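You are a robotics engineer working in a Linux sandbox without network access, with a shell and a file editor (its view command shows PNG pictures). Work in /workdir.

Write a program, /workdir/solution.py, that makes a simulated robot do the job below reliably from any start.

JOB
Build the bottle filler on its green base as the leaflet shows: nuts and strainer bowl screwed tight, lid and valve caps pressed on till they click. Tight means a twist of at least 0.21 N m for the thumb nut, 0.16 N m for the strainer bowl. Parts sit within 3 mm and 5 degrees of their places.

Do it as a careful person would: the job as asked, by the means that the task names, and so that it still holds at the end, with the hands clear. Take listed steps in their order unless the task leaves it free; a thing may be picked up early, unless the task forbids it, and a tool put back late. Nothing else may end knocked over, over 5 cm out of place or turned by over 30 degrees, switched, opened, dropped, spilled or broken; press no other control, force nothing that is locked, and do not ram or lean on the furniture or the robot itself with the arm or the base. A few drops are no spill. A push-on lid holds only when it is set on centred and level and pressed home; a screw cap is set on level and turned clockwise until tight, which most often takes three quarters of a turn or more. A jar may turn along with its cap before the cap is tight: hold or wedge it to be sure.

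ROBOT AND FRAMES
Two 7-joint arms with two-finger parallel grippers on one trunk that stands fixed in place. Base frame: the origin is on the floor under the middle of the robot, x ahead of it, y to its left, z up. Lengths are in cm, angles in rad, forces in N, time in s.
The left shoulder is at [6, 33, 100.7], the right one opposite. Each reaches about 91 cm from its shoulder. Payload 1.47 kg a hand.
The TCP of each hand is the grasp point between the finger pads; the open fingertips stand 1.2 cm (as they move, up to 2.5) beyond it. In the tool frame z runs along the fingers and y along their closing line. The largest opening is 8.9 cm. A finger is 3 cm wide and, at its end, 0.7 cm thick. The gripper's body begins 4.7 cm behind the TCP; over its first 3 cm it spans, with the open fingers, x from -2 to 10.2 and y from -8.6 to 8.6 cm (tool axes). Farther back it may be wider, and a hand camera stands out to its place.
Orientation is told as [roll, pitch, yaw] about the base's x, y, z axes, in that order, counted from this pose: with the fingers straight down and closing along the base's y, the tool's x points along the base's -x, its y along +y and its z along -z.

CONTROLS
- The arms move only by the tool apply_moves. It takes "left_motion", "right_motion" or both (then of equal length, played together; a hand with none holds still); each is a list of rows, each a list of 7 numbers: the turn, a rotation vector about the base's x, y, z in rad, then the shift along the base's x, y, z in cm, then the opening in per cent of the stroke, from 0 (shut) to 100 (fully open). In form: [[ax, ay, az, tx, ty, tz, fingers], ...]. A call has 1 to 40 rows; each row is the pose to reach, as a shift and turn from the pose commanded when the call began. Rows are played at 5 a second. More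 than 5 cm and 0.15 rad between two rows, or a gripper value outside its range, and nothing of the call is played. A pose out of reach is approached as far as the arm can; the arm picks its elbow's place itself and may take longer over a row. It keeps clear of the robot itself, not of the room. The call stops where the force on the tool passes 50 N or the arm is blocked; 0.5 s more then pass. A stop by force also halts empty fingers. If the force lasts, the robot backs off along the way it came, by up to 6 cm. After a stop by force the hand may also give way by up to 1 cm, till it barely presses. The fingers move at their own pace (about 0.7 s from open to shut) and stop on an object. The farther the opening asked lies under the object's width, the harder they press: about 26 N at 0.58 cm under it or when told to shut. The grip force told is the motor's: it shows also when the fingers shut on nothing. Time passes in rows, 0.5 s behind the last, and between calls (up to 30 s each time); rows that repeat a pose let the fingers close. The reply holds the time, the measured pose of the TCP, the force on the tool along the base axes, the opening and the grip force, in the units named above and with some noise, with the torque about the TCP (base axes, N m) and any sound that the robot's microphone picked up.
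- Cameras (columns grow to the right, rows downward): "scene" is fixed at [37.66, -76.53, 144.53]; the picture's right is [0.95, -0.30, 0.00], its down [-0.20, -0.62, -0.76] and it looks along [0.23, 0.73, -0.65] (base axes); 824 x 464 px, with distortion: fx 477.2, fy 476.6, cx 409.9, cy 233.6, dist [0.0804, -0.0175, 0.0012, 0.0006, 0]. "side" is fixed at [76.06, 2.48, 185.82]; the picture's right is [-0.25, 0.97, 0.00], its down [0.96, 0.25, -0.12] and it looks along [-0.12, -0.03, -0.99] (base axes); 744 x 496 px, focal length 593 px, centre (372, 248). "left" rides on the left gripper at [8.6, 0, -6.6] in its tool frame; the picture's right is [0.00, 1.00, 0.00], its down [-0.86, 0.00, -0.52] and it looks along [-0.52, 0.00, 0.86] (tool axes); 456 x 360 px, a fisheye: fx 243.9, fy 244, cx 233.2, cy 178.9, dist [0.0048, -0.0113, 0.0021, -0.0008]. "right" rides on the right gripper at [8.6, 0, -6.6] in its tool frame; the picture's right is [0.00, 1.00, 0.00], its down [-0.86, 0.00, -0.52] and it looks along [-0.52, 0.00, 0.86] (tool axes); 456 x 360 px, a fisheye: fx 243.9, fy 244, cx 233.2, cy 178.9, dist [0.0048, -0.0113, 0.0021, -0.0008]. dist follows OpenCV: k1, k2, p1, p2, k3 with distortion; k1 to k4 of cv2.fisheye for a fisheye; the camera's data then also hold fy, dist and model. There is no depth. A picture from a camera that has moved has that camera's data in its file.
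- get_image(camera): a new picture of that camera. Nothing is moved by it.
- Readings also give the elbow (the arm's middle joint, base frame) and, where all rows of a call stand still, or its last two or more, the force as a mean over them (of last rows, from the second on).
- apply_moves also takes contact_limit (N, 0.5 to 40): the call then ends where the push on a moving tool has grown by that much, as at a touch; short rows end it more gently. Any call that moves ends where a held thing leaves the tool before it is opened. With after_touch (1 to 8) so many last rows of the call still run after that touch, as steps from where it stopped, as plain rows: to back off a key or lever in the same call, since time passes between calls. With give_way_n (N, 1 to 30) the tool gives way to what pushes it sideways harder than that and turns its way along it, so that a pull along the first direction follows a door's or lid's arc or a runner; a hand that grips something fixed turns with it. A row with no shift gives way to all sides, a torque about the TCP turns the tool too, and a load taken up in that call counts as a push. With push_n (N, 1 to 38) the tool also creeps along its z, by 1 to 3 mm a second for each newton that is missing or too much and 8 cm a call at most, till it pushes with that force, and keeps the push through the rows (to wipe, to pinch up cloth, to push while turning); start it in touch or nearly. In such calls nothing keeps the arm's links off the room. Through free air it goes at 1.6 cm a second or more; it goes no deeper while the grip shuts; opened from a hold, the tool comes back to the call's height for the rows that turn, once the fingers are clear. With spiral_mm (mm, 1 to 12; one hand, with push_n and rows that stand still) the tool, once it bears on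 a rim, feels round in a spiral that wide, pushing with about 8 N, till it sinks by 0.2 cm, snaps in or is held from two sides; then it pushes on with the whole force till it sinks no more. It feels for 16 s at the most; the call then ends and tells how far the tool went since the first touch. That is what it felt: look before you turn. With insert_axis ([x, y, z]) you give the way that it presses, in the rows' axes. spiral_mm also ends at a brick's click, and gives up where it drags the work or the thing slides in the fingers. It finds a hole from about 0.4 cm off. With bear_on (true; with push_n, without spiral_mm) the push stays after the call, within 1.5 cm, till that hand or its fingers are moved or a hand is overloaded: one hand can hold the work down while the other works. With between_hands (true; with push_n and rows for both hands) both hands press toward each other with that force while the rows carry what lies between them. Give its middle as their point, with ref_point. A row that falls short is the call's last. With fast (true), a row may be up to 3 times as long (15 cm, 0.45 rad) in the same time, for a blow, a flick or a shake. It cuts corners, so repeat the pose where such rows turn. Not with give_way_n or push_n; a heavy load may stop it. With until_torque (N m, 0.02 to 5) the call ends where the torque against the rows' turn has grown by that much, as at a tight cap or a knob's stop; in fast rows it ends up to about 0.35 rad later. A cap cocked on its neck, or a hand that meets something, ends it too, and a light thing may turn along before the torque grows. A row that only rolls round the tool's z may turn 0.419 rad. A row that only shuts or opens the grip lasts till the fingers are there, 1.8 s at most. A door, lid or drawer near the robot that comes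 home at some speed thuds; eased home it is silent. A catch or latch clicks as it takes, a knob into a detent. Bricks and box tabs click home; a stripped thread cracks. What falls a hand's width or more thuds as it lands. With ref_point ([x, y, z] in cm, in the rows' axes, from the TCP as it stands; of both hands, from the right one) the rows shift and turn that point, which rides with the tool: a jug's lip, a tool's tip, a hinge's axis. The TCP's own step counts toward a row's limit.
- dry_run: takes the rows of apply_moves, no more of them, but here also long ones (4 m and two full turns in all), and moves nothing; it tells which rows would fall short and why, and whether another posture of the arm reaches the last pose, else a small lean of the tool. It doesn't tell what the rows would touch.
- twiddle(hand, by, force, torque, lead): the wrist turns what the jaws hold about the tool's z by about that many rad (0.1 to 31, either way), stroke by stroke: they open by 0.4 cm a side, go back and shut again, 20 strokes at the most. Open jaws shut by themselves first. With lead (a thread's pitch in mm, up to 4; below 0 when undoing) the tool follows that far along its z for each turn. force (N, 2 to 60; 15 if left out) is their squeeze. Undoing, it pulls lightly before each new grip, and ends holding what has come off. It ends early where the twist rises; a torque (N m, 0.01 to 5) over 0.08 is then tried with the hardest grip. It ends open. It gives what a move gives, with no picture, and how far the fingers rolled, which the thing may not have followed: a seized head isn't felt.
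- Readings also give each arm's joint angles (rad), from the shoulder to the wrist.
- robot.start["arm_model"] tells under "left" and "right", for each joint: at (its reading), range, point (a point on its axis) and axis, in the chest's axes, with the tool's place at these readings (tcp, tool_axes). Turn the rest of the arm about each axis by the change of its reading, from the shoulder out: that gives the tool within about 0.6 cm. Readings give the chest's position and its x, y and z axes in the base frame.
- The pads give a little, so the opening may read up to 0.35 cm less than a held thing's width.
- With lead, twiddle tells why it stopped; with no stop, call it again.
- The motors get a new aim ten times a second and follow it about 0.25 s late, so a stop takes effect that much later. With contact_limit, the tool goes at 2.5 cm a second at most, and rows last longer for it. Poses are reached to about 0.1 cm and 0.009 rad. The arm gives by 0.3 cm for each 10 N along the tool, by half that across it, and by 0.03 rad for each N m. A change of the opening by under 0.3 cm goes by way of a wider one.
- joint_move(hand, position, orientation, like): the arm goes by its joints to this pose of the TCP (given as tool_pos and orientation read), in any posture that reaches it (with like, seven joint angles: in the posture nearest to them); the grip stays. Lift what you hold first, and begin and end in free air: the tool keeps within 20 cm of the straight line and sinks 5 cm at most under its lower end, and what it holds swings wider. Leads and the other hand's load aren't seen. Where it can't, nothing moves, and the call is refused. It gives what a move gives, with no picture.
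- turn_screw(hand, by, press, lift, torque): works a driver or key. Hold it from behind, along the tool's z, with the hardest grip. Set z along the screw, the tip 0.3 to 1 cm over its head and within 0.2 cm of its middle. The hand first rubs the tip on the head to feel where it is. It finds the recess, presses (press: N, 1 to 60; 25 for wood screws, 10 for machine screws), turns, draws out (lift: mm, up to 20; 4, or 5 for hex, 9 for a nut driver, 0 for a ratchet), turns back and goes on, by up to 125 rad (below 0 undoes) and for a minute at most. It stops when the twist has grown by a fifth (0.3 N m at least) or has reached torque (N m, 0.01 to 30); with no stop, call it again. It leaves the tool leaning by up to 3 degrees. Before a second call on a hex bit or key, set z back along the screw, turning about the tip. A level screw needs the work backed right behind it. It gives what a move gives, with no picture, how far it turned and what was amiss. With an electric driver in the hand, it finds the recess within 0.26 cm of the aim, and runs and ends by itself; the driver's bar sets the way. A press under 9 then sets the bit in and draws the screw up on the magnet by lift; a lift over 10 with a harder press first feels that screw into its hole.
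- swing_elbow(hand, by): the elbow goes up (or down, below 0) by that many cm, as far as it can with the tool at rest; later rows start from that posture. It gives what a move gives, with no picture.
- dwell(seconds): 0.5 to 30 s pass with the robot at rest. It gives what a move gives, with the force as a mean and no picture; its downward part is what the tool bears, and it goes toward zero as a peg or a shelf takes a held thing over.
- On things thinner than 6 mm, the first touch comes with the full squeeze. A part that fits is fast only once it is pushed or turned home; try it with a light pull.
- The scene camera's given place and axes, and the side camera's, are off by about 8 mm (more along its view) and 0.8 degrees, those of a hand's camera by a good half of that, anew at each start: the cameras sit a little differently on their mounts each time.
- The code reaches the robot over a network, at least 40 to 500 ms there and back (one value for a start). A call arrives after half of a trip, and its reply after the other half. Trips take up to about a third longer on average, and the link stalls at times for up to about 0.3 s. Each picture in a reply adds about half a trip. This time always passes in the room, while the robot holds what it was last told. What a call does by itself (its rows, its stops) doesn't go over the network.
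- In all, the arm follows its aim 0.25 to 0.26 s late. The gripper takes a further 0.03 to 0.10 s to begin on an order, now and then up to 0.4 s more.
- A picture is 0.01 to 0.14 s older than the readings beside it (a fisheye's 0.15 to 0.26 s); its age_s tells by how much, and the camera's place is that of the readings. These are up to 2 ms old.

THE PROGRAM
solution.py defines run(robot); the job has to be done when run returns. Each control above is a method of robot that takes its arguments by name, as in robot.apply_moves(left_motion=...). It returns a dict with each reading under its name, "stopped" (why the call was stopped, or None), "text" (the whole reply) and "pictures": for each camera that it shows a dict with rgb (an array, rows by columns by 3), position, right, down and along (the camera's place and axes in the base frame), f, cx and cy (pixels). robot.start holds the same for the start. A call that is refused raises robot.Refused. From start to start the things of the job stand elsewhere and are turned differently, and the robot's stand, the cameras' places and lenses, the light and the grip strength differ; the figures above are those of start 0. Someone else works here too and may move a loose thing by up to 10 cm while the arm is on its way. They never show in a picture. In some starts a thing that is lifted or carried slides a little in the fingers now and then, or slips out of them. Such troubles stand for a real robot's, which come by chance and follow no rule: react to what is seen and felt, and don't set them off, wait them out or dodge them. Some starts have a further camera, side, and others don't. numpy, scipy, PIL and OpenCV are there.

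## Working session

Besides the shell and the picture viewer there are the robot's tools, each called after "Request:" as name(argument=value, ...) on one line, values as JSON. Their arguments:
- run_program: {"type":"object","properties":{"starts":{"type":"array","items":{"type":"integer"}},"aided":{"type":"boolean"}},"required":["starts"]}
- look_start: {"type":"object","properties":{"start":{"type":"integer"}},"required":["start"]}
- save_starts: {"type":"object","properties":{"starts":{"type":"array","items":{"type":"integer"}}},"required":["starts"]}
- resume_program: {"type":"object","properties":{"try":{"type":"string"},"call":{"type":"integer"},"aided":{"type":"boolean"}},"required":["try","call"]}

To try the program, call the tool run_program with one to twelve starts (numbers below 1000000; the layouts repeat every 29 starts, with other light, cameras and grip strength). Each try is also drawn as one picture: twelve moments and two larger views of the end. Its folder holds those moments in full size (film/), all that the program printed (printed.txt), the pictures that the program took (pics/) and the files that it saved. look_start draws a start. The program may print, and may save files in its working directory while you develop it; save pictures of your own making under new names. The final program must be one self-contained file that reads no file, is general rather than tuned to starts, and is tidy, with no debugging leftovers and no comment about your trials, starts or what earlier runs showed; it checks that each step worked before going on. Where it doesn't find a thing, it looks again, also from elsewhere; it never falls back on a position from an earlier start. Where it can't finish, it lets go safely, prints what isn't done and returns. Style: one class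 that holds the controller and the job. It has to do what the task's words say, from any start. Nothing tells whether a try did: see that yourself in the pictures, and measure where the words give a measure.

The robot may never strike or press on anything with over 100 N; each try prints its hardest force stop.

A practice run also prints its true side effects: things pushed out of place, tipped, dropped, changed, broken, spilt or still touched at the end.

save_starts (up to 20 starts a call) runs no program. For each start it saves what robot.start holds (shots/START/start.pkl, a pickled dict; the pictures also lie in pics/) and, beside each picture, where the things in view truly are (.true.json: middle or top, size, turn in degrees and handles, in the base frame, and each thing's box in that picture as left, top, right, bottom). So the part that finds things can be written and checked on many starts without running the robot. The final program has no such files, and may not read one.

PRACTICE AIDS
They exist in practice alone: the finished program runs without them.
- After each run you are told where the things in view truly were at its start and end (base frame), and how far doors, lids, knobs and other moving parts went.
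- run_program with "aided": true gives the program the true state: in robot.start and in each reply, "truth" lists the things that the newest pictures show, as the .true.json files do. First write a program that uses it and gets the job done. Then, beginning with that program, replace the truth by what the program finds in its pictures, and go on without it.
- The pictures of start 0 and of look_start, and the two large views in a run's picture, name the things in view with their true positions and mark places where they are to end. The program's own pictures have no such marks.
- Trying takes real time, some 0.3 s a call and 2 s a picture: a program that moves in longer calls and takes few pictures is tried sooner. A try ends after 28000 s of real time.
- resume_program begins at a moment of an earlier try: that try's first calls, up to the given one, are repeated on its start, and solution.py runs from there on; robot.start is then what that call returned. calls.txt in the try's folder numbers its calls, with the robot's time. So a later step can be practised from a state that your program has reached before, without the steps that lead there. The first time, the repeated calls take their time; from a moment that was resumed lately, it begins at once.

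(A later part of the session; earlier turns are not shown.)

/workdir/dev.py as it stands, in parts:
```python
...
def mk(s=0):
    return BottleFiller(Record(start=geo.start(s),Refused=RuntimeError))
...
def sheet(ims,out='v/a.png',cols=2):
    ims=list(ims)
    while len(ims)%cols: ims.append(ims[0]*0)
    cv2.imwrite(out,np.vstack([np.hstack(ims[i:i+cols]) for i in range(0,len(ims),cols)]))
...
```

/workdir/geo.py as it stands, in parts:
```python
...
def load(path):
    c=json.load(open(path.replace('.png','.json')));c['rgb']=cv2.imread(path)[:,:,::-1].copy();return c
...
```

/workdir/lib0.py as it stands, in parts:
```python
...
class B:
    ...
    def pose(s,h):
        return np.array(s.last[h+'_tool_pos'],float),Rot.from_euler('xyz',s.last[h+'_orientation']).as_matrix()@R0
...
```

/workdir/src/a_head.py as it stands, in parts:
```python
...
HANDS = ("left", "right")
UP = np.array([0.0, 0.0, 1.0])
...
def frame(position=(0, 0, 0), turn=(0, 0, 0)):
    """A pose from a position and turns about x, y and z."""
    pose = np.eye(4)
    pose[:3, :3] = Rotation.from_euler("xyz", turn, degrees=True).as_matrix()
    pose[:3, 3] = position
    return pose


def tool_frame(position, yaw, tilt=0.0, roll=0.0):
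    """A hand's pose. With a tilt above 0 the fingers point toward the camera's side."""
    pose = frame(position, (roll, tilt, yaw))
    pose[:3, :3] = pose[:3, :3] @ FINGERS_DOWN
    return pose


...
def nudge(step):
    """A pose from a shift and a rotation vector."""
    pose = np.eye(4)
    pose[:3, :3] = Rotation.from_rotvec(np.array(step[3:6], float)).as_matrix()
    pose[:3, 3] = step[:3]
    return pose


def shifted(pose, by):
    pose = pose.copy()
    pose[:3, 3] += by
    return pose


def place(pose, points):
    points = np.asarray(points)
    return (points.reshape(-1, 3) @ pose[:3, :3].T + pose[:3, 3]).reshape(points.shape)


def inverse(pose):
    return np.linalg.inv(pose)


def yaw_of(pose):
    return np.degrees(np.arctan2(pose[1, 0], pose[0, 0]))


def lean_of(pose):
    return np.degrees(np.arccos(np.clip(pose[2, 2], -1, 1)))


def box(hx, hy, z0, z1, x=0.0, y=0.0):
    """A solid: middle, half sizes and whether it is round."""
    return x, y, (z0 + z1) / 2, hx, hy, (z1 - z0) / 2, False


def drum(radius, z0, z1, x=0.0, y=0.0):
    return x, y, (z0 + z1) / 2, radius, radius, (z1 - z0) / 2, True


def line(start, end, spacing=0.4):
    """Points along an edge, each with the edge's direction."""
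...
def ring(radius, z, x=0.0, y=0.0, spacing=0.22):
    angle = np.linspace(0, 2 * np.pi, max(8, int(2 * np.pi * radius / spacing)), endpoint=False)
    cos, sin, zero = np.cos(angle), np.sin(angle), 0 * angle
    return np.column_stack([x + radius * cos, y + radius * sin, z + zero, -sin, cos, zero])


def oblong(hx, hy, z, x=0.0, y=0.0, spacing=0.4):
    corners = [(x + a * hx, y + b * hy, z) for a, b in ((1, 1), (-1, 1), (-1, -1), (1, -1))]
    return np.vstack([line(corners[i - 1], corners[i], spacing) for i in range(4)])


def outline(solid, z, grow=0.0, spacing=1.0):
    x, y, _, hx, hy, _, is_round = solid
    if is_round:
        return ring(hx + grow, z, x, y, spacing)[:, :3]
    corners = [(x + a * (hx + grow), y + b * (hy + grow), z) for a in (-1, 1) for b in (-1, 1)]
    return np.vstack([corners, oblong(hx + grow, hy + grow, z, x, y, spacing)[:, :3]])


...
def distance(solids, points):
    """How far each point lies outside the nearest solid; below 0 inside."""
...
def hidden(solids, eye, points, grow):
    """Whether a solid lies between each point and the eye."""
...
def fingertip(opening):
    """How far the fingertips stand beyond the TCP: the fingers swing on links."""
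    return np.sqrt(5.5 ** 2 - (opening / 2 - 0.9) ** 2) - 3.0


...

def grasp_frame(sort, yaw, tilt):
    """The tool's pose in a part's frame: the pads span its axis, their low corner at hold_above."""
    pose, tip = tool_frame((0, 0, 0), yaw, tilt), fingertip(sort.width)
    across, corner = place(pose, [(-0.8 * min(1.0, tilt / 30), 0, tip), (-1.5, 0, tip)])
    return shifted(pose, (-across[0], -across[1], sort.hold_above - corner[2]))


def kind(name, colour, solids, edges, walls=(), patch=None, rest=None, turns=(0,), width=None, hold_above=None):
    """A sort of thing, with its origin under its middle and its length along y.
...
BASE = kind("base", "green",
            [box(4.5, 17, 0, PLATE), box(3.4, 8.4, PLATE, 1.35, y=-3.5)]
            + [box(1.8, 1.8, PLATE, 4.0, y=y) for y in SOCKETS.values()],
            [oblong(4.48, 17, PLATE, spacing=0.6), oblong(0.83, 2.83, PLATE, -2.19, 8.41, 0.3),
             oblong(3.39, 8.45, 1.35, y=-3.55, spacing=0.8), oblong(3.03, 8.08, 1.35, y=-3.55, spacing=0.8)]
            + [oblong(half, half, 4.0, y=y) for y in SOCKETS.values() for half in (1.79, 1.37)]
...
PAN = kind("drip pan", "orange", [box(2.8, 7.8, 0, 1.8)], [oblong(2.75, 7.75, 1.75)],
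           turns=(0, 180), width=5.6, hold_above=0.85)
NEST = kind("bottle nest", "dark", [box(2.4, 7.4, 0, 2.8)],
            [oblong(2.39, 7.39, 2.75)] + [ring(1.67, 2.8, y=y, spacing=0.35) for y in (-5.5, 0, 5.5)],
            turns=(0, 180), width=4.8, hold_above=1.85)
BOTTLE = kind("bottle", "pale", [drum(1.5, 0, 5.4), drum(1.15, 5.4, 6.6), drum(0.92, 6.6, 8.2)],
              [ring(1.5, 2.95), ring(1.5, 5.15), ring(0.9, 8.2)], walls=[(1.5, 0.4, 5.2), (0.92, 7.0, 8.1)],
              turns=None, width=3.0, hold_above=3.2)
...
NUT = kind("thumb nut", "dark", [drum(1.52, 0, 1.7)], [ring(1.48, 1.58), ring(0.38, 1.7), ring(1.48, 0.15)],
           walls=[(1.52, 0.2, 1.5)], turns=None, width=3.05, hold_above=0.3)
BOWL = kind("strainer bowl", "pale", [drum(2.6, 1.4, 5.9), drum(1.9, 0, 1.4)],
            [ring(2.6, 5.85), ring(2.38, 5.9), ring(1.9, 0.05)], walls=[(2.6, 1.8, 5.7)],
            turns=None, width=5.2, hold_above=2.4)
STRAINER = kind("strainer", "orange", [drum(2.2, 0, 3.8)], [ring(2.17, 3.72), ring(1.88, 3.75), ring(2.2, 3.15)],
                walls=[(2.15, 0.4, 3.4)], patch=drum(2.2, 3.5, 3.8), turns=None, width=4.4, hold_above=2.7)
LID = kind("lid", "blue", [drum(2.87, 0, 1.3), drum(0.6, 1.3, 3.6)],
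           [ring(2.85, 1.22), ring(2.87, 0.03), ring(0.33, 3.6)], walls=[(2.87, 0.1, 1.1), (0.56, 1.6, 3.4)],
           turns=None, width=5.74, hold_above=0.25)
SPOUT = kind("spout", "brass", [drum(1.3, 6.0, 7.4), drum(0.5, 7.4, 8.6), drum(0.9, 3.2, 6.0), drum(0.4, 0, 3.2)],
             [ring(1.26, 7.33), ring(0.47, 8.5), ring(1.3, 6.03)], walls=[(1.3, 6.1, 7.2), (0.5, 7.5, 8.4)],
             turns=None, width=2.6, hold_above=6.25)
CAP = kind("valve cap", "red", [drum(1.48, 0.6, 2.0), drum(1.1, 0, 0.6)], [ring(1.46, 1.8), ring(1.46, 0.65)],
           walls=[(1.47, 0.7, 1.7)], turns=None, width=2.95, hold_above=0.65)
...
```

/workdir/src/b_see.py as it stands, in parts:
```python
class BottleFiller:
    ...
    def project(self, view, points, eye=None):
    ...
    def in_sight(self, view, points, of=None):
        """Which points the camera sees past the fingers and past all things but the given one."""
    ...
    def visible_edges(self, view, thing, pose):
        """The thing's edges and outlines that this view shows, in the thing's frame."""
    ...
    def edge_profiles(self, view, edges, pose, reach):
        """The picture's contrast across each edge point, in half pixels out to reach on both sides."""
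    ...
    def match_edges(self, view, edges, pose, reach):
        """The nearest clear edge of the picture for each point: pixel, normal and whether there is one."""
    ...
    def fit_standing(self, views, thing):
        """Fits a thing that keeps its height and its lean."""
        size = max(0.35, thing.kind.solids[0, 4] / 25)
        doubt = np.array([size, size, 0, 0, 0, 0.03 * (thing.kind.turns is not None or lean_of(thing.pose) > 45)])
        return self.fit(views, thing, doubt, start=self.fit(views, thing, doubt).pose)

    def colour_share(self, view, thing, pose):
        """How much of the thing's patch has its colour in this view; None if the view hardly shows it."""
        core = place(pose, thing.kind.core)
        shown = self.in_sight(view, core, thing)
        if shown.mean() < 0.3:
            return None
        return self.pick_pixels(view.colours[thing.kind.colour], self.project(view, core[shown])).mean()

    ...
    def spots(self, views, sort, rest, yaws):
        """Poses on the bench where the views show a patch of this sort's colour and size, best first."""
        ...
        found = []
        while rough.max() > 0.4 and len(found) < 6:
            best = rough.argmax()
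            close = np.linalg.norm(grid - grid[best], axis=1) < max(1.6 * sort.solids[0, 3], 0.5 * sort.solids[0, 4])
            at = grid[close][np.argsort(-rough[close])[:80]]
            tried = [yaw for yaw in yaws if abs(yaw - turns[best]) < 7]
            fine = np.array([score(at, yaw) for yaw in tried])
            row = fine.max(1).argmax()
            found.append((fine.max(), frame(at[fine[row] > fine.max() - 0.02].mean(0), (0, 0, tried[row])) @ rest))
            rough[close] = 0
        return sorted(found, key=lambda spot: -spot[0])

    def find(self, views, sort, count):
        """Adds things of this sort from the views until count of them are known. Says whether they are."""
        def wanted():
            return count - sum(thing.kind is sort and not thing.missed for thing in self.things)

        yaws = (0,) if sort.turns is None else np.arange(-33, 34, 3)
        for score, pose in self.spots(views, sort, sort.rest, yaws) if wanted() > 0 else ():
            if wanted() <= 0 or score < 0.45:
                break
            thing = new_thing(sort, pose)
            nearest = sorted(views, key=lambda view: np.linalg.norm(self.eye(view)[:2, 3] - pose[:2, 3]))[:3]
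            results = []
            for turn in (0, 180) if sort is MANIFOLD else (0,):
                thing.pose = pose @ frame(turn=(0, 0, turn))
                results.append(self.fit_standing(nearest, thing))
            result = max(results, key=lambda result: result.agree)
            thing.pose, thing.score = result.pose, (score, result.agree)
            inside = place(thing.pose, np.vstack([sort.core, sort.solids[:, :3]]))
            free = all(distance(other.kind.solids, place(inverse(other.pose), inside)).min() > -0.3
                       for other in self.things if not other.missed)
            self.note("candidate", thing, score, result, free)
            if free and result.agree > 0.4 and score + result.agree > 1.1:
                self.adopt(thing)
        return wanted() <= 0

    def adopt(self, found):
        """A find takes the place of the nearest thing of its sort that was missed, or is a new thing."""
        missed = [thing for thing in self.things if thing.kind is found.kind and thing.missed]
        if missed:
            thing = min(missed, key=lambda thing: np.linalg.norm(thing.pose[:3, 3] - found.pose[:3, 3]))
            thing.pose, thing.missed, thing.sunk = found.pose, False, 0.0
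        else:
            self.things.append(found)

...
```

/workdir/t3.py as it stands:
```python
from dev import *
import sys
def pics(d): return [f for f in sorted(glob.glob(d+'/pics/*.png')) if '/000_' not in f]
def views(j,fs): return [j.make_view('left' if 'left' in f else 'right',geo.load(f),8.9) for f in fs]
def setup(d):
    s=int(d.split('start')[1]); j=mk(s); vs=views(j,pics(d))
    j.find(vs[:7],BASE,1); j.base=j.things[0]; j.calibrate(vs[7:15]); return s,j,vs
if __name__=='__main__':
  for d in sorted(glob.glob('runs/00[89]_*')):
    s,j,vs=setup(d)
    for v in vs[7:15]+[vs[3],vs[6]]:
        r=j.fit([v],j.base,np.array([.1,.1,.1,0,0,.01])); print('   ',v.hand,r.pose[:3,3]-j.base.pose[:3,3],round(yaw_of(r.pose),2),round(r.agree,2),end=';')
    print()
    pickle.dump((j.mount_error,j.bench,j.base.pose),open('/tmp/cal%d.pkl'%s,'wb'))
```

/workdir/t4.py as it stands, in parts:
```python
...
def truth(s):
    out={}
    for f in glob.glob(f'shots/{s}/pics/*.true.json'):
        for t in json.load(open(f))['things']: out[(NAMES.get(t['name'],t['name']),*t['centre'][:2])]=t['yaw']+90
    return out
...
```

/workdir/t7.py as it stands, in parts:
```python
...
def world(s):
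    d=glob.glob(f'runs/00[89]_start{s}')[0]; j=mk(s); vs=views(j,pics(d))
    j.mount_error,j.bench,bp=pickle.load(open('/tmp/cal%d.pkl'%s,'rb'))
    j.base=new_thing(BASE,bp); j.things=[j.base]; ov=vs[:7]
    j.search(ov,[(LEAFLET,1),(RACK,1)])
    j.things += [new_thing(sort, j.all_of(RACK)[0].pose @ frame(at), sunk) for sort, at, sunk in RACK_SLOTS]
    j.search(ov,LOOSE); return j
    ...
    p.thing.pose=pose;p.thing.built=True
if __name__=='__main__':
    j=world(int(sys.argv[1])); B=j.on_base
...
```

View /workdir/v/a.png

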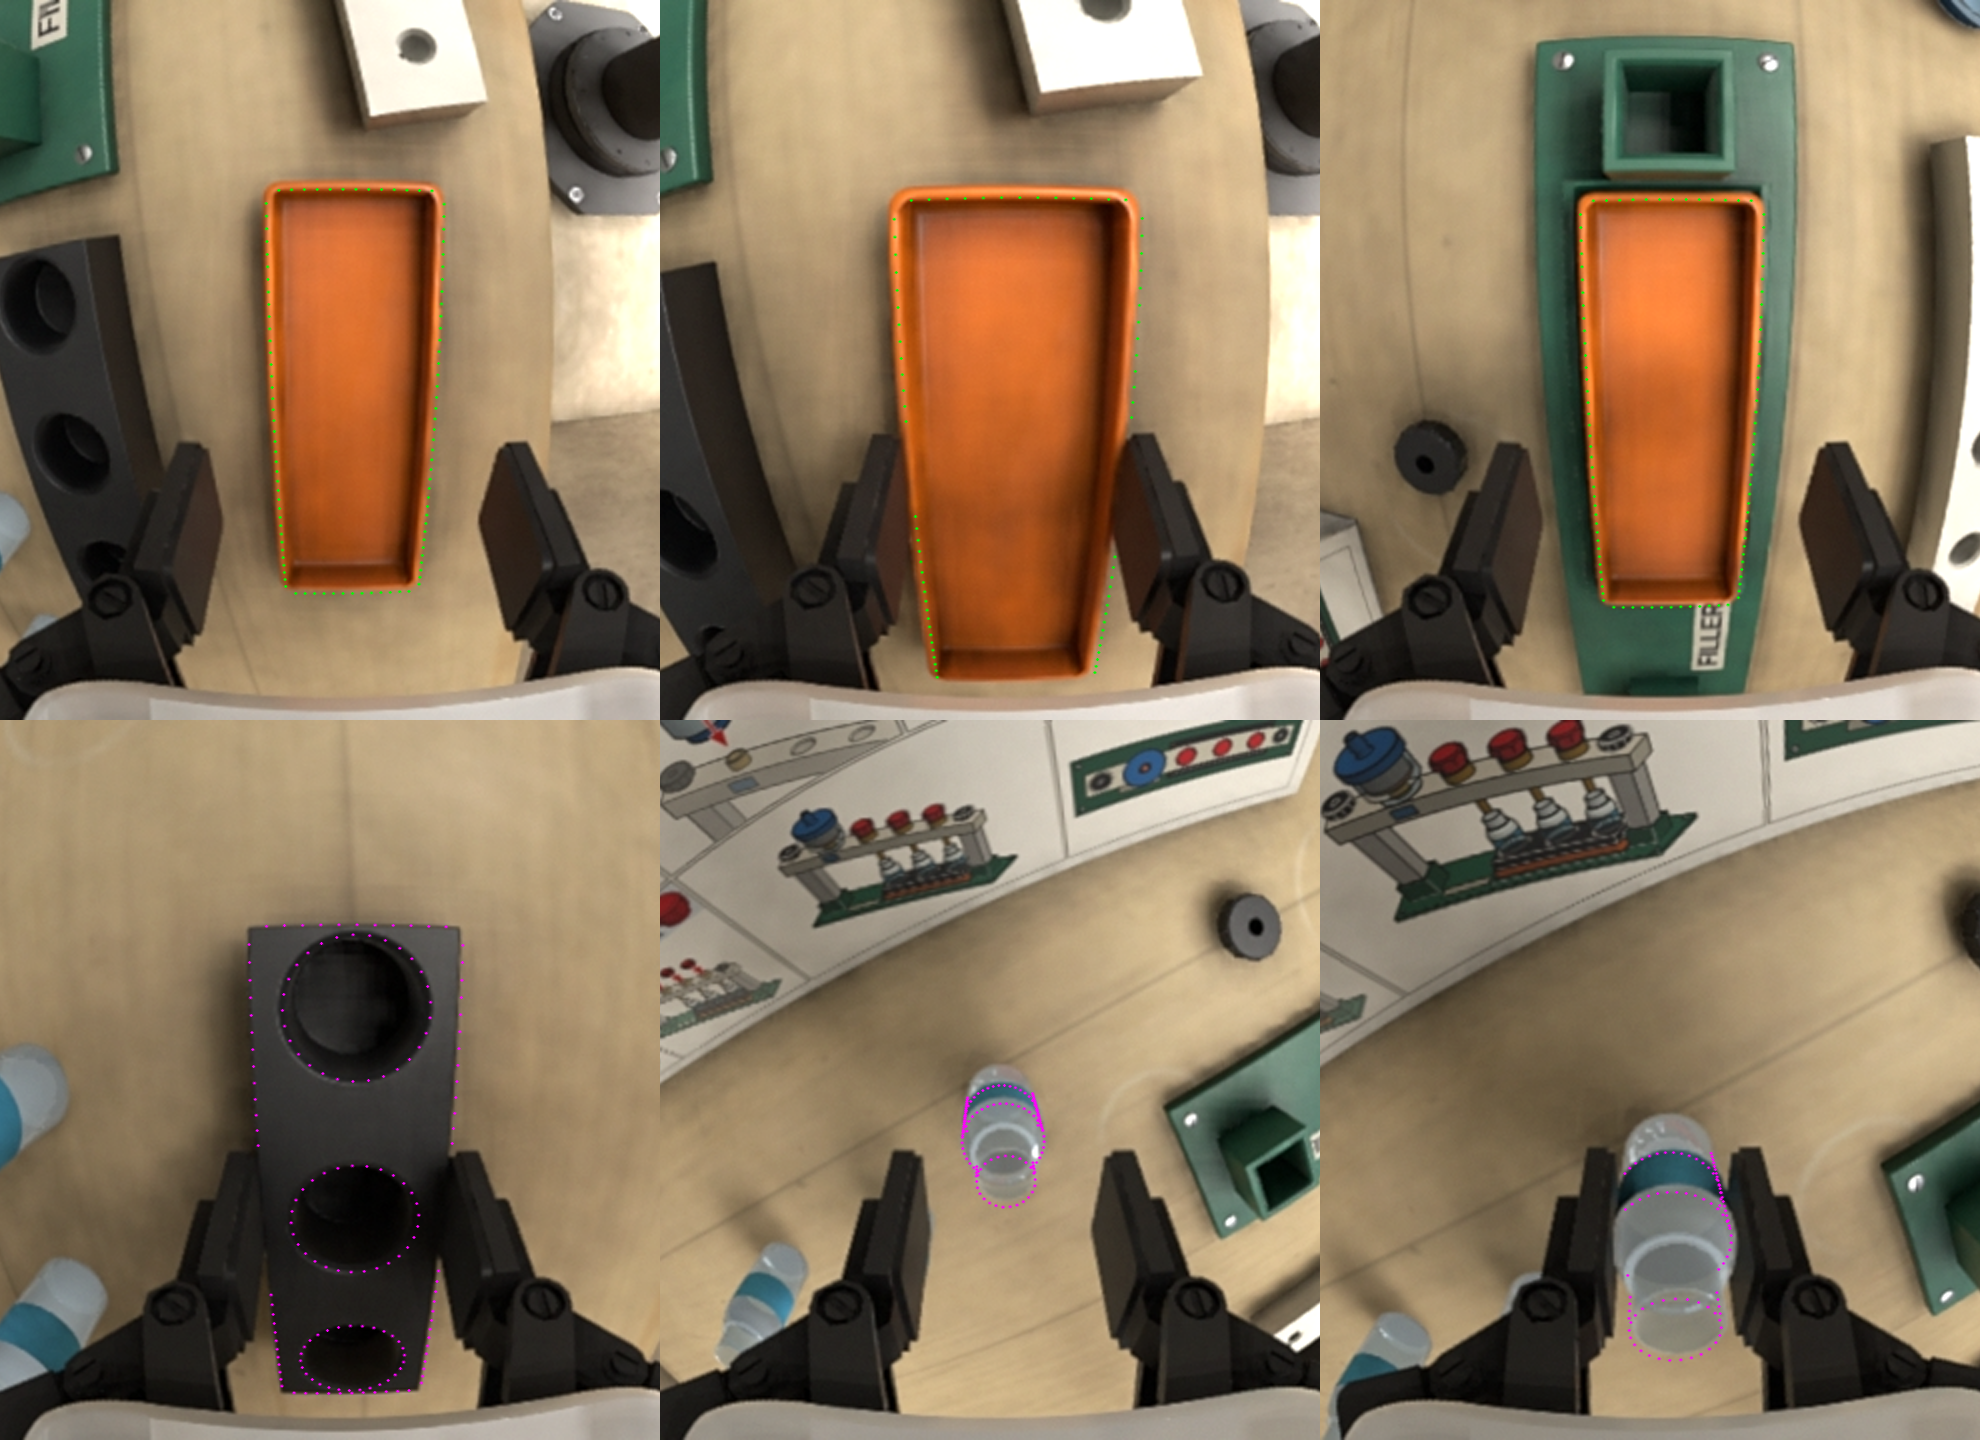

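```bash
cd /workdir; cat > t9.py <<'E'
from t7 import *
def tomo(samples,k,sizes,zs,shape):
    """mean contrast across an edge of a given size and height"""
    acc=np.zeros((len(zs),len(sizes))); n=acc.copy()
    for j,v,t in samples:
        eye=place(inverse(t.pose),j.eye(v)[:3,3]); dist=np.linalg.norm(eye-k.middle)
        if dist>45: continue
        base=shape(sizes[len(sizes)//2],0.0); N=len(base)
        E=np.array([shape(s,0.0,N) for s in sizes])
        for iz,z in enumerate(zs):
            e=E.copy(); e[...,2]=z
            mid=e[-len(sizes)//4]
            ok=j.in_sight(v,place(t.pose,mid[:,:3]),t)
            if ok.sum()<4: continue
            e=e[:,ok].reshape(-1,6)
            vis=~hidden(k.solids,eye,e[:,:3],-0.25) | (z>k.height-0.5)
            _,_,c=j.edge_profiles(v,e,t.pose,0); c=c[:,0]; c=c/(c+25)
            w=(vis/dist**2).reshape(len(sizes),-1)
            acc[iz]+=(c.reshape(w.shape)*w).sum(1); n[iz]+=w.sum(1)
    return np.where(n>0.12*n.max(),acc/(n+1e-12),0)
def R(s,z,N=None):
    a=np.linspace(0,2*np.pi,24,endpoint=False); return np.column_stack([s*np.cos(a),s*np.sin(a),0*a+z,-np.sin(a),np.cos(a),0*a])
def LX(hy): return lambda s,z,N=None: np.vstack([line((a*s,-hy,z),(a*s,hy,z),hy/5) for a in(-1,1)])
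def LY(hx): return lambda s,z,N=None: np.vstack([line((-hx,a*s,z),(hx,a*s,z),hx/3) for a in(-1,1)])
def draw(T,sizes,zs,name):
    im=cv2.applyColorMap((T/T.max()*255).astype(np.uint8)[::-1],cv2.COLORMAP_TURBO); im=cv2.resize(im,(330,430),interpolation=cv2.INTER_LINEAR)
    from scipy.ndimage import maximum_filter
    pk=np.argwhere((T==maximum_filter(T,5))&(T>0.5*T.max())); pk=sorted(pk.tolist(),key=lambda p:-T[p[0],p[1]])[:7]
    print(name,' '.join('(%.2f,%.2f:%.2f)'%(sizes[b],zs[a],T[a,b]) for a,b in pk))
    for a,b in pk:
        p=(int((b+.5)/len(sizes)*330),int((len(zs)-a-.5)/len(zs)*430)); cv2.circle(im,p,2,(255,255,255),-1); cv2.putText(im,'%.2f,%.2f'%(sizes[b],zs[a]),(p[0]-40,p[1]-4),0,.4,(255,255,255),1)
    cv2.putText(im,name+' %.1f-%.1f z%.1f-%.1f'%(sizes[0],sizes[-1],zs[0],zs[-1]),(3,425),0,.4,(255,255,255),1); return im
if __name__=='__main__':
    S={}
    for s in (0,1,3,6,9,12,19,20,22):
        j=world(s); vs=views(j,pics(glob.glob(f'runs/00[89]_start{s}')[0])); T=truth(s)
        for t in j.things:
            c=[(np.hypot(t.pose[0,3]-k[1],t.pose[1,3]-k[2]),k,y) for k,y in T.items() if k[0]==t.kind.name]
            if c and min(c)[0]<1:
                _,k,y=min(c); t.pose=frame((k[1],k[2],74+{'column':.6,'spout':1}.get(k[0],0)),(0,0,y if t.kind.turns else 0))
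            elif t.kind in (BOWL,LID,CAP): t.pose[2,3]=74; t.pose=j.fit_standing(vs,t).pose
            elif t.kind is BASE: t.pose[2,3]=74
        for v in vs: v.colours=None; v.lens={k:x for k,x in v.lens.items() if k!='rgb'}
        for t in j.things: S.setdefault(t.kind.name,[]).extend((j,v,t) for v in vs)
    A=np.arange
    jobs=[(PAN,A(2,3.2,.04),A(-.2,2.3,.08),LX(7),'pan x'),(PAN,A(7,8.2,.04),A(-.2,2.3,.08),LY(2),'pan y'),(NEST,A(1.8,2.9,.04),A(-.2,3.3,.1),LX(7),'nest x'),(NEST,A(6.8,7.9,.04),A(-.2,3.3,.1),LY(2),'nest y'),
      (BOTTLE,A(.5,1.9,.04),A(-.3,8.7,.12),R,'bottle'),(NUT,A(.1,1.9,.04),A(-.3,2.2,.08),R,'nut'),(BOWL,A(.2,3,.05),A(-.3,6.5,.1),R,'bowl'),(STRAINER,A(1.3,2.6,.04),A(-.3,4.3,.1),R,'strainer'),
      (LID,A(.1,3.3,.05),A(-.3,4.1,.1),R,'lid'),(CAP,A(.7,1.9,.04),A(-.3,2.5,.08),R,'cap'),(SPOUT,A(.2,1.7,.04),A(5.6,9.1,.08),R,'spout'),(BASE,A(4,5,.03),A(-.2,1.5,.06),LX(16),'base x')]
    def job(i):
        k,sz,zs,sh,name=jobs[i]; return draw(tomo(S[k.name],k,sz,zs,sh),sz,zs,name)
    with Pool(2) as p: sheet(p.map(job,range(len(jobs))),cols=6)
E
export OMP_NUM_THREADS=1 OPENBLAS_NUM_THREADS=1; time python3 t9.py
```

```text
pan x (2.68,1.64:0.55) (2.60,0.12:0.44) (2.36,-0.20:0.38)
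pan y (7.52,1.72:0.52) (7.88,0.52:0.45) (7.32,-0.20:0.44) (7.52,-0.04:0.43) (7.16,1.32:0.43)
bottle (1.46,3.06:0.35) (1.30,4.74:0.29) (1.50,5.10:0.28) (0.90,-0.30:0.27) (1.42,0.18:0.26) (1.14,7.02:0.22) (0.90,8.22:0.22)
nut (0.34,1.62:0.53) (1.14,0.02:0.53) (1.58,0.66:0.49)
real	4m31.413s
user	7m4.723s
sys	0m3.119s
```

View /workdir/v/a.png

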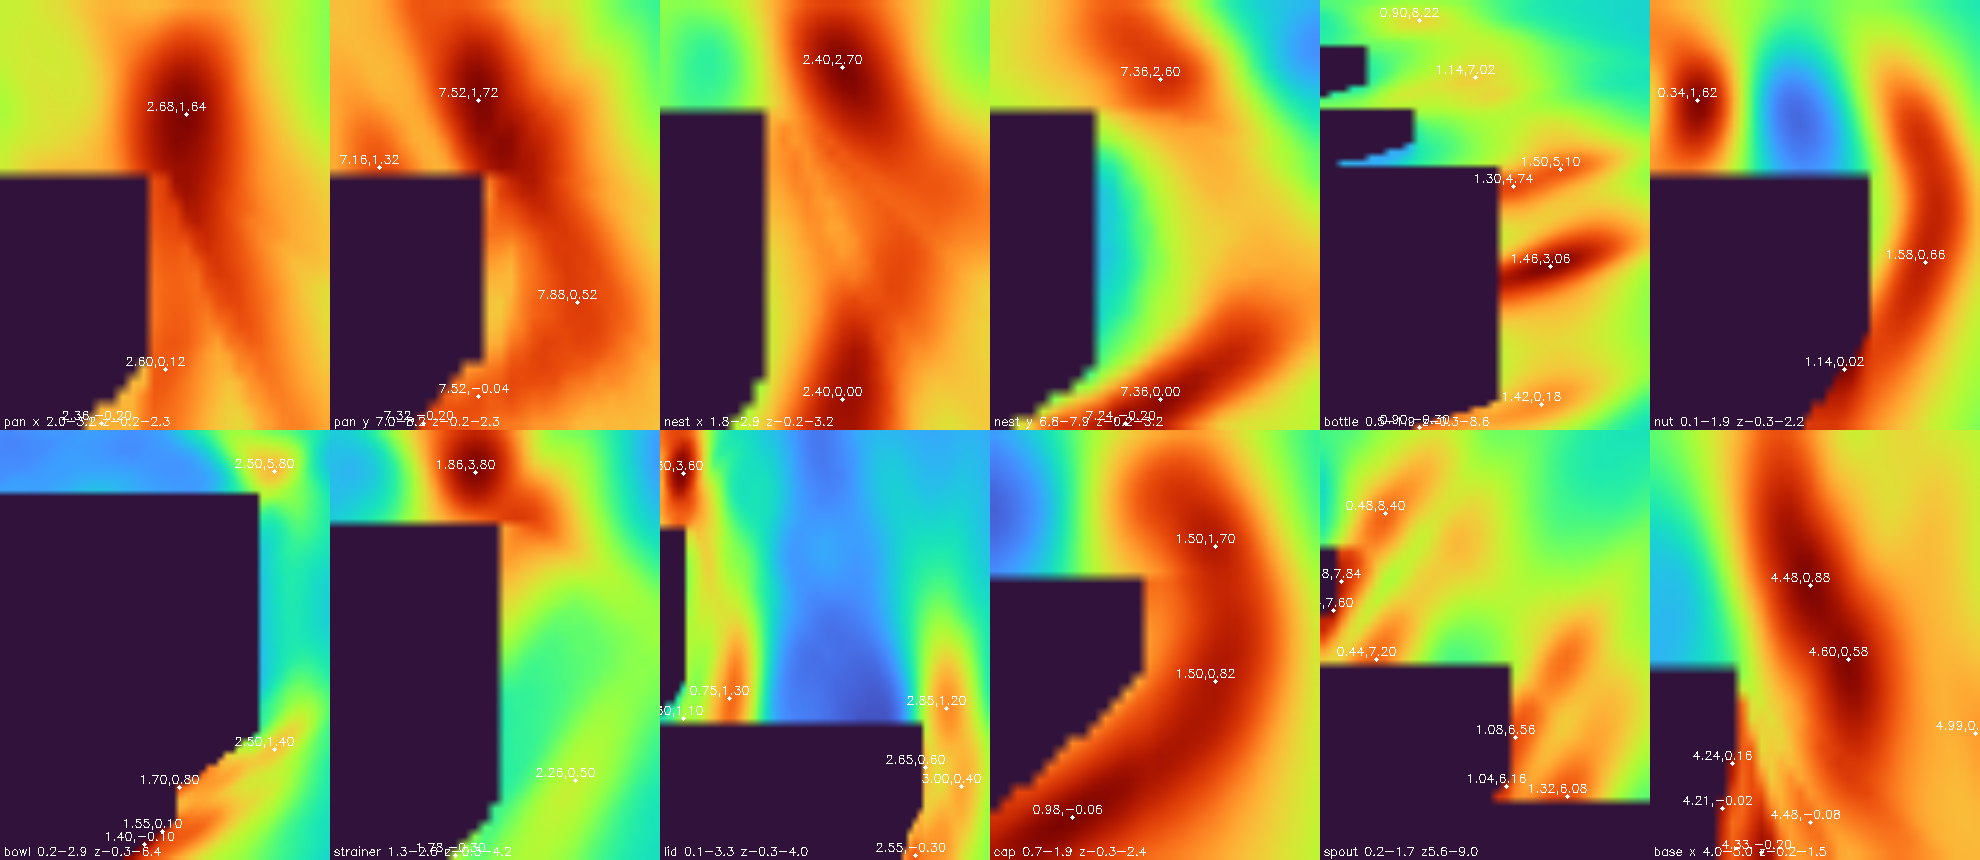

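```bash
cd /workdir; cat > t10.py <<'E'
from t3 import *
from scipy.sparse import lil_matrix
def OB(hx,hy,z,x=0,y=0,nx=6,ny=6):
    out=[]
    for a in(-1,1):
        t=(np.arange(ny)+1)/(ny+1)*2-1; out.append(np.column_stack([x+a*hx+0*t,y+hy*t,z+0*t,0*t,1+0*t,0*t]))
        t=(np.arange(nx)+1)/(nx+1)*2-1; out.append(np.column_stack([x+hx*t,y+a*hy+0*t,z+0*t,1+0*t,0*t,0*t]))
    return np.vstack(out)
def RG(r,z,x=0,y=0,n=24):
    a=np.linspace(0,2*np.pi,n,endpoint=False); return np.column_stack([x+r*np.cos(a),y+r*np.sin(a),0*a+z,-np.sin(a),np.cos(a),0*a])
if __name__=='__main__':
  P0=dict(px=4.48,py=17,pz=.86,lx=.83,ly=2.83,lz=.9,lcx=-2.19,lcy=8.41,fox=3.39,foy=8.45,foz=1.41,fix=3.03,fiy=8.08,fiz=1.41,fc=-3.55,so=1.79,soz=4.06,si=1.37,siz=4.06,sy=13.5,sr=.33,sz=.94,sx=3.5,ssy=16.1)
  def model(p):
    p=Record(**dict(zip(P0,p)))
    return [OB(p.px,p.py,p.pz,nx=12,ny=50),OB(p.lx,p.ly,p.lz,p.lcx,p.lcy,5,16),OB(p.fox,p.foy,p.foz,0,p.fc,8,20),OB(p.fix,p.fiy,p.fiz,0,p.fc,8,20),
      np.vstack([OB(p.so,p.so,p.soz,0,y*p.sy,8,8) for y in(-1,1)]),np.vstack([OB(p.si,p.si,p.siz,0,y*p.sy,6,6) for y in(-1,1)]),np.vstack([RG(p.sr,p.sz,a*p.sx,b*p.ssy,8) for a in(-1,1) for b in(-1,1)])]
  gid=np.concatenate([[i]*len(g) for i,g in enumerate(model(list(P0.values())))])
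  W=[];x=list(P0.values())
  for d in sorted(glob.glob('runs/00[89]_*')):
    s=int(d.split('start')[1]); j=mk(s); vs=views(j,pics(d)[7:15]); me,_,bp=pickle.load(open('/tmp/cal%d.pkl'%s,'rb'))
    W.append((j,vs)); x+=[bp[0,3],bp[1,3],yaw_of(bp)]+[v for h in HANDS for v in (*me[h][:3,3],*Rotation.from_matrix(me[h][:3,:3]).as_rotvec())]
  x=np.array(x); n=len(P0)
  def un(x,i):
    q=x[n+15*i:n+15*i+15]; return frame((q[0],q[1],74),(0,0,q[2])),dict(left=nudge(q[3:9]),right=nudge(q[9:]))
  for it in range(3):
    E=np.vstack(model(x[:n])); M=[]
    for i,(j,vs) in enumerate(W):
        bp,j.mount_error=un(x,i)
        for v in vs:
            ok=~hidden(BASE.solids,place(inverse(bp),j.eye(v)[:3,3]),E[:,:3],-.16)&j.in_sight(v,place(bp,E[:,:3]))
            f,a,g=j.match_edges(v,E[ok],bp,2); M.append((i,j,v,np.flatnonzero(ok)[g],f[g],a[g],ok))
    def res(x):
        E=np.vstack(model(x[:n])); U=[un(x,i) for i in range(len(W))]
        return np.concatenate([((j.project(v,place(U[i][0],E[k,:3]),v.told@U[i][1][v.hand])-f)*a).sum(1) for i,j,v,k,f,a,_ in M])
    own=np.concatenate([[m[0]]*len(m[3]) for m in M]); Sp=lil_matrix((len(own),len(x))); Sp[:,:n]=1
    for i in range(len(W)): Sp[np.flatnonzero(own==i)[:,None],np.arange(n+15*i,n+15*i+15)]=1
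    x=least_squares(res,x,jac_sparsity=Sp,loss='cauchy',f_scale=.5,x_scale='jac',max_nfev=15).x
    print({k:round(float(v),3) for k,v in zip(P0,x)})
  r=res(x); g=np.concatenate([gid[m[3]] for m in M])
  print([(i,round(float(np.median(abs(r[g==i]))),2),round(float(np.mean(abs(r[g==i])<.8)),2)) for i in range(7)])
  print(x[n:].reshape(-1,15)[:,:3])
E
export OMP_NUM_THREADS=1 OPENBLAS_NUM_THREADS=1; time python3 t10.py
```

```text
{'px': 4.472, 'py': 16.957, 'pz': 0.882, 'lx': 0.831, 'ly': 2.825, 'lz': 0.978, 'lcx': -2.183, 'lcy': 8.389, 'fox': 3.369, 'foy': 8.485, 'foz': 1.462, 'fix': 3.037, 'fiy': 8.062, 'fiz': 1.37, 'fc': -3.528, 'so': 1.787, 'soz': 4.068, 'si': 1.383, 'siz': 4.159, 'sy': 13.481, 'sr': 0.33, 'sz': 0.962, 'sx': 3.513, 'ssy': 16.073}
{'px': 4.467, 'py': 16.942, 'pz': 0.896, 'lx': 0.83, 'ly': 2.823, 'lz': 0.99, 'lcx': -2.181, 'lcy': 8.383, 'fox': 3.365, 'foy': 8.471, 'foz': 1.48, 'fix': 3.036, 'fiy': 8.037, 'fiz': 1.369, 'fc': -3.507, 'so': 1.785, 'soz': 4.075, 'si': 1.387, 'siz': 4.187, 'sy': 13.472, 'sr': 0.329, 'sz': 0.971, 'sx': 3.51, 'ssy': 16.062}
{'px': 4.464, 'py': 16.935, 'pz': 0.903, 'lx': 0.83, 'ly': 2.822, 'lz': 0.996, 'lcx': -2.179, 'lcy': 8.38, 'fox': 3.363, 'foy': 8.45, 'foz': 1.487, 'fix': 3.035, 'fiy': 8.018, 'fiz': 1.375, 'fc': -3.488, 'so': 1.784, 'soz': 4.08, 'si': 1.389, 'siz': 4.195, 'sy': 13.468, 'sr': 0.329, 'sz': 0.975, 'sx': 3.508, 'ssy': 16.056}
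[(0, 0.29, 0.91), (1, 0.18, 0.97), (2, 0.28, 0.9), (3, 0.31, 0.87), (4, 0.34, 0.86), (5, 0.44, 0.77), (6, 0.37, 0.83)]
[[69.47  0.98 -0.48]
 [69.41  1.06  0.47]
 [69.47  1.04 -0.22]
 [69.45  0.98 -0.02]
 [69.45  0.96 -0.08]
 [69.41  0.99  0.18]
 [69.47  0.96 -0.26]
 [69.52  1.06 -0.37]
 [69.42  1.02  0.22]]
real	0m32.321s
user	0m28.196s
sys	0m3.970s
```

```bash
cd /workdir; python3 - <<'E'
a=open('src/a_head.py').read()
i=a.index("def grasp_frame(")
a=a[:i]+'''def grasp_frame(width, low, yaw, tilt):
    """A tool pose whose pads, shut to this width, span the z axis with their low corner at the given height."""
    pose, tip = tool_frame((0, 0, 0), yaw, tilt), fingertip(width)
    across, *corners = place(pose, [(-0.8 * np.clip(tilt / 30, -1, 1), 0, tip), (-1.5, 0, tip), (1.5, 0, tip)])
    return shifted(pose, (-across[0], -across[1], low - min(corner[2] for corner in corners)))


def kind(name, colour, solids, edges, walls=(), patch=None, turns=(0,), leans=(0,), grip=(None, None, None)):
    """A sort of thing, with its origin under its middle and its length along y.

    edges and walls (radius, from, to) are what a camera sees of it; patch is the solid that shows its
    colour; turns are the yaws at which it looks the same (None: all) and leans those at which it can
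    rest. grip is the width that the fingers span, the height on it that they have to stay above, and
    the height at which it is pinched once it has fallen over.
    """
    patch = patch or solids[0]
    spacing, slack = max(0.8, max(patch[3:6]) / 6), max(0.2, patch[3] / 12)
    points = np.vstack([skin(solid, 1.5 * spacing) for solid in solids])
    return Record(name=name, colour=colour, solids=np.array(solids, float), edges=np.vstack(edges), walls=walls,
                  skin=points, middle=(points.max(0) + points.min(0)) / 2, half=np.ptp(points, axis=0) / 2,
                  core=skin(patch, spacing, -slack), height=points[:, 2].max(), turns=turns, leans=leans,
                  halo=np.array([outline(patch, patch[2] + side * patch[5], slack + 0.5, spacing) for side in (-1, 1)]),
                  width=grip[0], hold_above=grip[1], pinch=grip[2])


def resting(sort, lean):
    """The pose of a thing that rests at this lean on the plane z = 0."""
    pose = frame(turn=(0, lean, 0))
    if sort is LEAFLET:
        return shifted(pose, 0.6 * UP)
    return shifted(pose, (-place(pose, sort.core)[:, 0].mean(), 0, -place(pose, sort.skin)[:, 2].min()))


def new_thing(sort, pose, sunk=0.0):
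    """sunk is how deep it stands in its holder; missed, that it wasn't where it was last seen."""
    return Record(kind=sort, pose=pose, sunk=sunk, missed=False, built=sort.width is None)


SOCKETS = {"left": 13.5, "right": -13.5}
STATIONS = (-9.0, -3.5, 2.0)
INLET = 7.6
PLATE = 1.0

BASE = kind("base", "green",
            [box(4.5, 17, 0, PLATE), box(3.4, 8.45, PLATE, 1.55, y=-3.5)]
            + [box(1.8, 1.8, PLATE, 4.2, y=y) for y in SOCKETS.values()],
            [oblong(4.47, 16.97, 0.88, spacing=0.6), oblong(0.83, 2.83, PLATE, -2.18, 8.4, 0.3),
             oblong(3.37, 8.46, 1.48, y=-3.5, spacing=0.8), oblong(3.04, 8.03, 1.41, y=-3.5, spacing=0.8)]
            + [oblong(half, half, z, y=y) for y in SOCKETS.values() for half, z in ((1.79, 4.07), (1.39, 4.17))]
            + [ring(0.33, PLATE, x, y) for x in (-3.51, 3.51) for y in (-16.09, 16.09)])
LEAFLET = kind("leaflet", "paper", [box(14.9, 20.8, -0.4, 0, x=14.9)], [oblong(14.9, 20.8, 0, x=14.9, spacing=0.8)],
               leans=(-60,))
RACK = kind("rack", "brown", [box(2.0, 7.4, 0, 7.0), box(2.0, 4.9, 0, 3.8, y=12.3)],
            [oblong(2.0, 7.4, 7.0), oblong(2.0, 4.9, 3.8, y=12.3)] + [ring(1.27, 8.3, y=y) for y in (-4.8, 0, 4.8)])
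PAN = kind("drip pan", "orange", [box(2.8, 7.8, 0, 1.8)],
           [oblong(2.8, 7.83, 1.65), oblong(2.52, 7.52, 1.7, spacing=0.6)], turns=(0, 180), grip=(5.6, 0.85, 1.3))
NEST = kind("bottle nest", "dark", [box(2.4, 7.4, 0, 2.8)],
            [oblong(2.39, 7.38, 2.72), oblong(2.39, 7.38, 0.03)]
            + [ring(1.7, 2.8, y=y, spacing=0.35) for y in (-5.5, 0, 5.5)], turns=(0, 180), grip=(4.8, 1.7, 2.2))
BOTTLE = kind("bottle", "pale", [drum(1.5, 0, 5.4), drum(1.15, 5.4, 6.6), drum(0.92, 6.6, 8.2)],
              [ring(1.44, 0.15), ring(1.49, 3.05), ring(1.5, 5.1), ring(0.9, 8.2)],
              walls=[(1.5, 0.4, 5.2), (0.92, 7.0, 8.1)], turns=None, leans=(0, 90), grip=(3.0, 3.0, 4.0))
COLUMN = kind("column", "white", [box(1.25, 1.25, 0, 13), drum(0.4, 13, 17)],
              [oblong(1.23, 1.23, 12.95, spacing=0.25), ring(0.36, 16.9)]
              + [line((x, y, 0), (x, y, 13), 0.6) for x in (-1.23, 1.23) for y in (-1.23, 1.23)],
              walls=[(0.4, 13.2, 16.8)], turns=(0, 90, 180, 270), leans=(0, 90), grip=(2.5, 10.6, 7.0))
MANIFOLD = kind("manifold", "white", [box(1.8, 15.5, 0, 2.55), drum(0.85, 2.55, 3.8, y=INLET)],
                [oblong(1.82, 15.52, 2.52, spacing=0.6), ring(0.56, 3.75, y=INLET), ring(0.85, 3.7, y=INLET)]
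                + [ring(0.55, 2.55, y=y) for y in SOCKETS.values()] + [ring(1.02, 2.55, y=y) for y in STATIONS],
                patch=box(1.8, 15.5, 2.3, 2.55), grip=(3.6, 0.35, 1.5))
NUT = kind("thumb nut", "dark", [drum(1.52, 0.5, 1.7), drum(1.15, 0, 0.5)],
           [ring(1.48, 1.58), ring(0.36, 1.66), ring(1.5, 0.55), ring(1.14, 0.02)],
           walls=[(1.52, 0.6, 1.5)], turns=None, leans=(0, 90, 180), grip=(3.05, 0.3, 1.1))
BOWL = kind("strainer bowl", "pale", [drum(2.6, 1.4, 5.9), drum(1.9, 0, 1.4)],
            [ring(2.6, 5.85), ring(2.38, 5.9), ring(2.52, 1.42), ring(1.9, 0.05)], walls=[(2.6, 1.8, 5.7)],
            turns=None, leans=(0, 90, 180), grip=(5.2, 2.4, 3.5))
STRAINER = kind("strainer", "orange", [drum(2.2, 0, 3.8)], [ring(2.17, 3.72), ring(1.87, 3.78), ring(2.2, 3.15)],
                walls=[(2.15, 0.4, 3.4)], patch=drum(2.2, 3.5, 3.8), turns=None, leans=(0, 90, 180),
                grip=(4.4, 2.7, 2.4))
LID = kind("lid", "blue", [drum(2.87, 0, 1.3), drum(0.6, 1.3, 3.6)],
           [ring(2.85, 1.22), ring(2.87, 0.03), ring(0.31, 3.6), ring(0.75, 1.3)],
           walls=[(2.87, 0.1, 1.1), (0.56, 1.6, 3.4)], turns=None, leans=(0, 135), grip=(5.74, 0.25, 0.65))
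SPOUT = kind("spout", "brass", [drum(1.3, 6.0, 7.4), drum(0.5, 7.4, 8.6), drum(0.9, 3.2, 6.0), drum(0.4, 0, 3.2)],
             [ring(1.26, 7.33), ring(0.47, 8.45), ring(1.3, 6.05)], walls=[(1.3, 6.1, 7.2), (0.5, 7.5, 8.4)],
             turns=None, leans=(0, 81.5), grip=(2.6, 6.25, 6.7))
CAP = kind("valve cap", "red", [drum(1.48, 0.6, 2.0), drum(1.1, 0, 0.6)],
           [ring(1.46, 1.8), ring(1.46, 0.65), ring(1.05, 0.02)], walls=[(1.47, 0.7, 1.7)],
           turns=None, leans=(0, 90, 180), grip=(2.95, 0.5, 1.3))

LOOSE = [(PAN, 1), (NEST, 1), (MANIFOLD, 1), (BOWL, 1), (LID, 1), (STRAINER, 1), (BOTTLE, 3), (NUT, 2), (CAP, 3)]
RACK_SLOTS = [(COLUMN, (0, y, 0.6), 3.2) for y in (9.8, 15.0)] + [(SPOUT, (0, y, 1.0), 6.0) for y in (-4.8, 0, 4.8)]
'''
open('src/a_head.py','w').write(a)

b=open('src/b_see.py').read()
i=b.index("    def find(self"); k=b.index("    def adopt(self")
b=b[:i]+'''    def candidates(self, views, sort, lean, count):
        """The likeliest poses of such things resting at this lean, each with a score from colour and edges."""
        rest = resting(sort, lean)
        if sort.turns is None:
            yaws = (0,) if lean % 180 == 0 else np.arange(0, 360 if lean > 90 else 180, 6)
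        else:
            yaws = np.arange(-33, 34, 3) if sort.width is None else np.arange(-90, 90, 3)
        found = []
        for score, spot in self.spots(views, sort, rest, yaws)[:count]:
            if score < 0.45:
                break
            nearest = sorted(views, key=lambda view: np.linalg.norm(self.eye(view)[:2, 3] - spot[:2, 3]))[:3]
            for turn in (0, 180) if sort is MANIFOLD or 0 < lean <= 90 else (0,):
                result = self.fit_standing(nearest, new_thing(sort, spot @ frame(turn=(0, 0, turn)) @ rest))
                self.note("candidate", sort.name, score, result)
                if result.agree > 0.4 and score + result.agree > 1.1:
                    found.append((score + 2 * result.agree + 0.1 * (lean == 0), result.pose))
        return found

    def find(self, views, sort, count, fallen=False):
        """Adds things of this sort from the views until count of them are known. Says whether they are."""
        def wanted():
            return count - sum(not thing.missed for thing in self.all_of(sort))

        leans = () if wanted() <= 0 else sort.leans if fallen else sort.leans[:1]
        found = sum((self.candidates(views, sort, lean, wanted() + 1) for lean in leans), [])
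        for _, pose in sorted(found, key=lambda candidate: -candidate[0]):
            inside = place(pose, np.vstack([sort.core, sort.solids[:, :3]]))
            if wanted() > 0 and all(distance(other.kind.solids, place(inverse(other.pose), inside)).min() > -0.3
                                    for other in self.things if not other.missed):
                self.adopt(new_thing(sort, pose))
        return wanted() <= 0

    def all_of(self, sort, built=None):
        return [thing for thing in self.things if thing.kind is sort and built in (None, thing.built)]

'''+b[k:]
b=b.replace("(0, 0, tried[row])) @ rest))","(0, 0, tried[row]))))")
b=b.replace("thing.pose, thing.missed, thing.sunk = found.pose, False, 0.0","thing.pose, thing.missed, thing.sunk, thing.built = found.pose, False, 0.0, False")
b=b.replace("        if shown.mean() < 0.3:","        if shown.mean() < 0.5:")
b=b.replace("0.03 * (thing.kind.turns is not None or lean_of(thing.pose) > 45)])","turn])")
b=b.replace("        size = max(0.35, thing.kind.solids[0, 4] / 25)\n","""        size, turn = max(0.35, thing.kind.solids[0, 4] / 25), 0.03 * (thing.kind.turns is not None)
        if thing.kind.width and 10 < lean_of(thing.pose) < 170:
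            size, turn = 0.5, 0.1
""")
b=b.replace('''    def colour_share(''','''    def traced(self, view, thing, pose):
        """A copy of the thing with just the edges that this view shows of it near the pose, where it shows them."""
        edges = self.visible_edges(view, thing, pose)
        found, across, good = self.match_edges(view, edges, pose, 2)
        points, along = place(pose, edges[:, :3]), edges[:, 3:] @ pose[:3, :3].T
        sideways = np.cross(along, points - self.eye(view)[:3, 3])
        sideways /= np.linalg.norm(sideways, axis=1, keepdims=True)
        pixels = self.project(view, points)
        rate = ((self.project(view, points + 0.01 * sideways) - pixels) * across).sum(1) / 0.01
        points += sideways * (((found - pixels) * across).sum(1) / rate)[:, None]
        edges = np.hstack([place(inverse(thing.pose), points), along @ thing.pose[:3, :3]])[good]
        return new_thing(Record(**{**vars(thing.kind), "edges": edges, "walls": (), "traced": True}), thing.pose)

    def colour_share(''')
open('src/b_see.py','w').write(b)
E
grep -n "in_sight" src/*.py
```

```text
src/b_see.py:86:    def in_sight(self, view, points, of=None):
src/b_see.py:111:        return edges[shown & self.in_sight(view, place(pose, edges[:, :3]), thing)]
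src/b_see.py:208:        shown = self.in_sight(view, core, thing)
```

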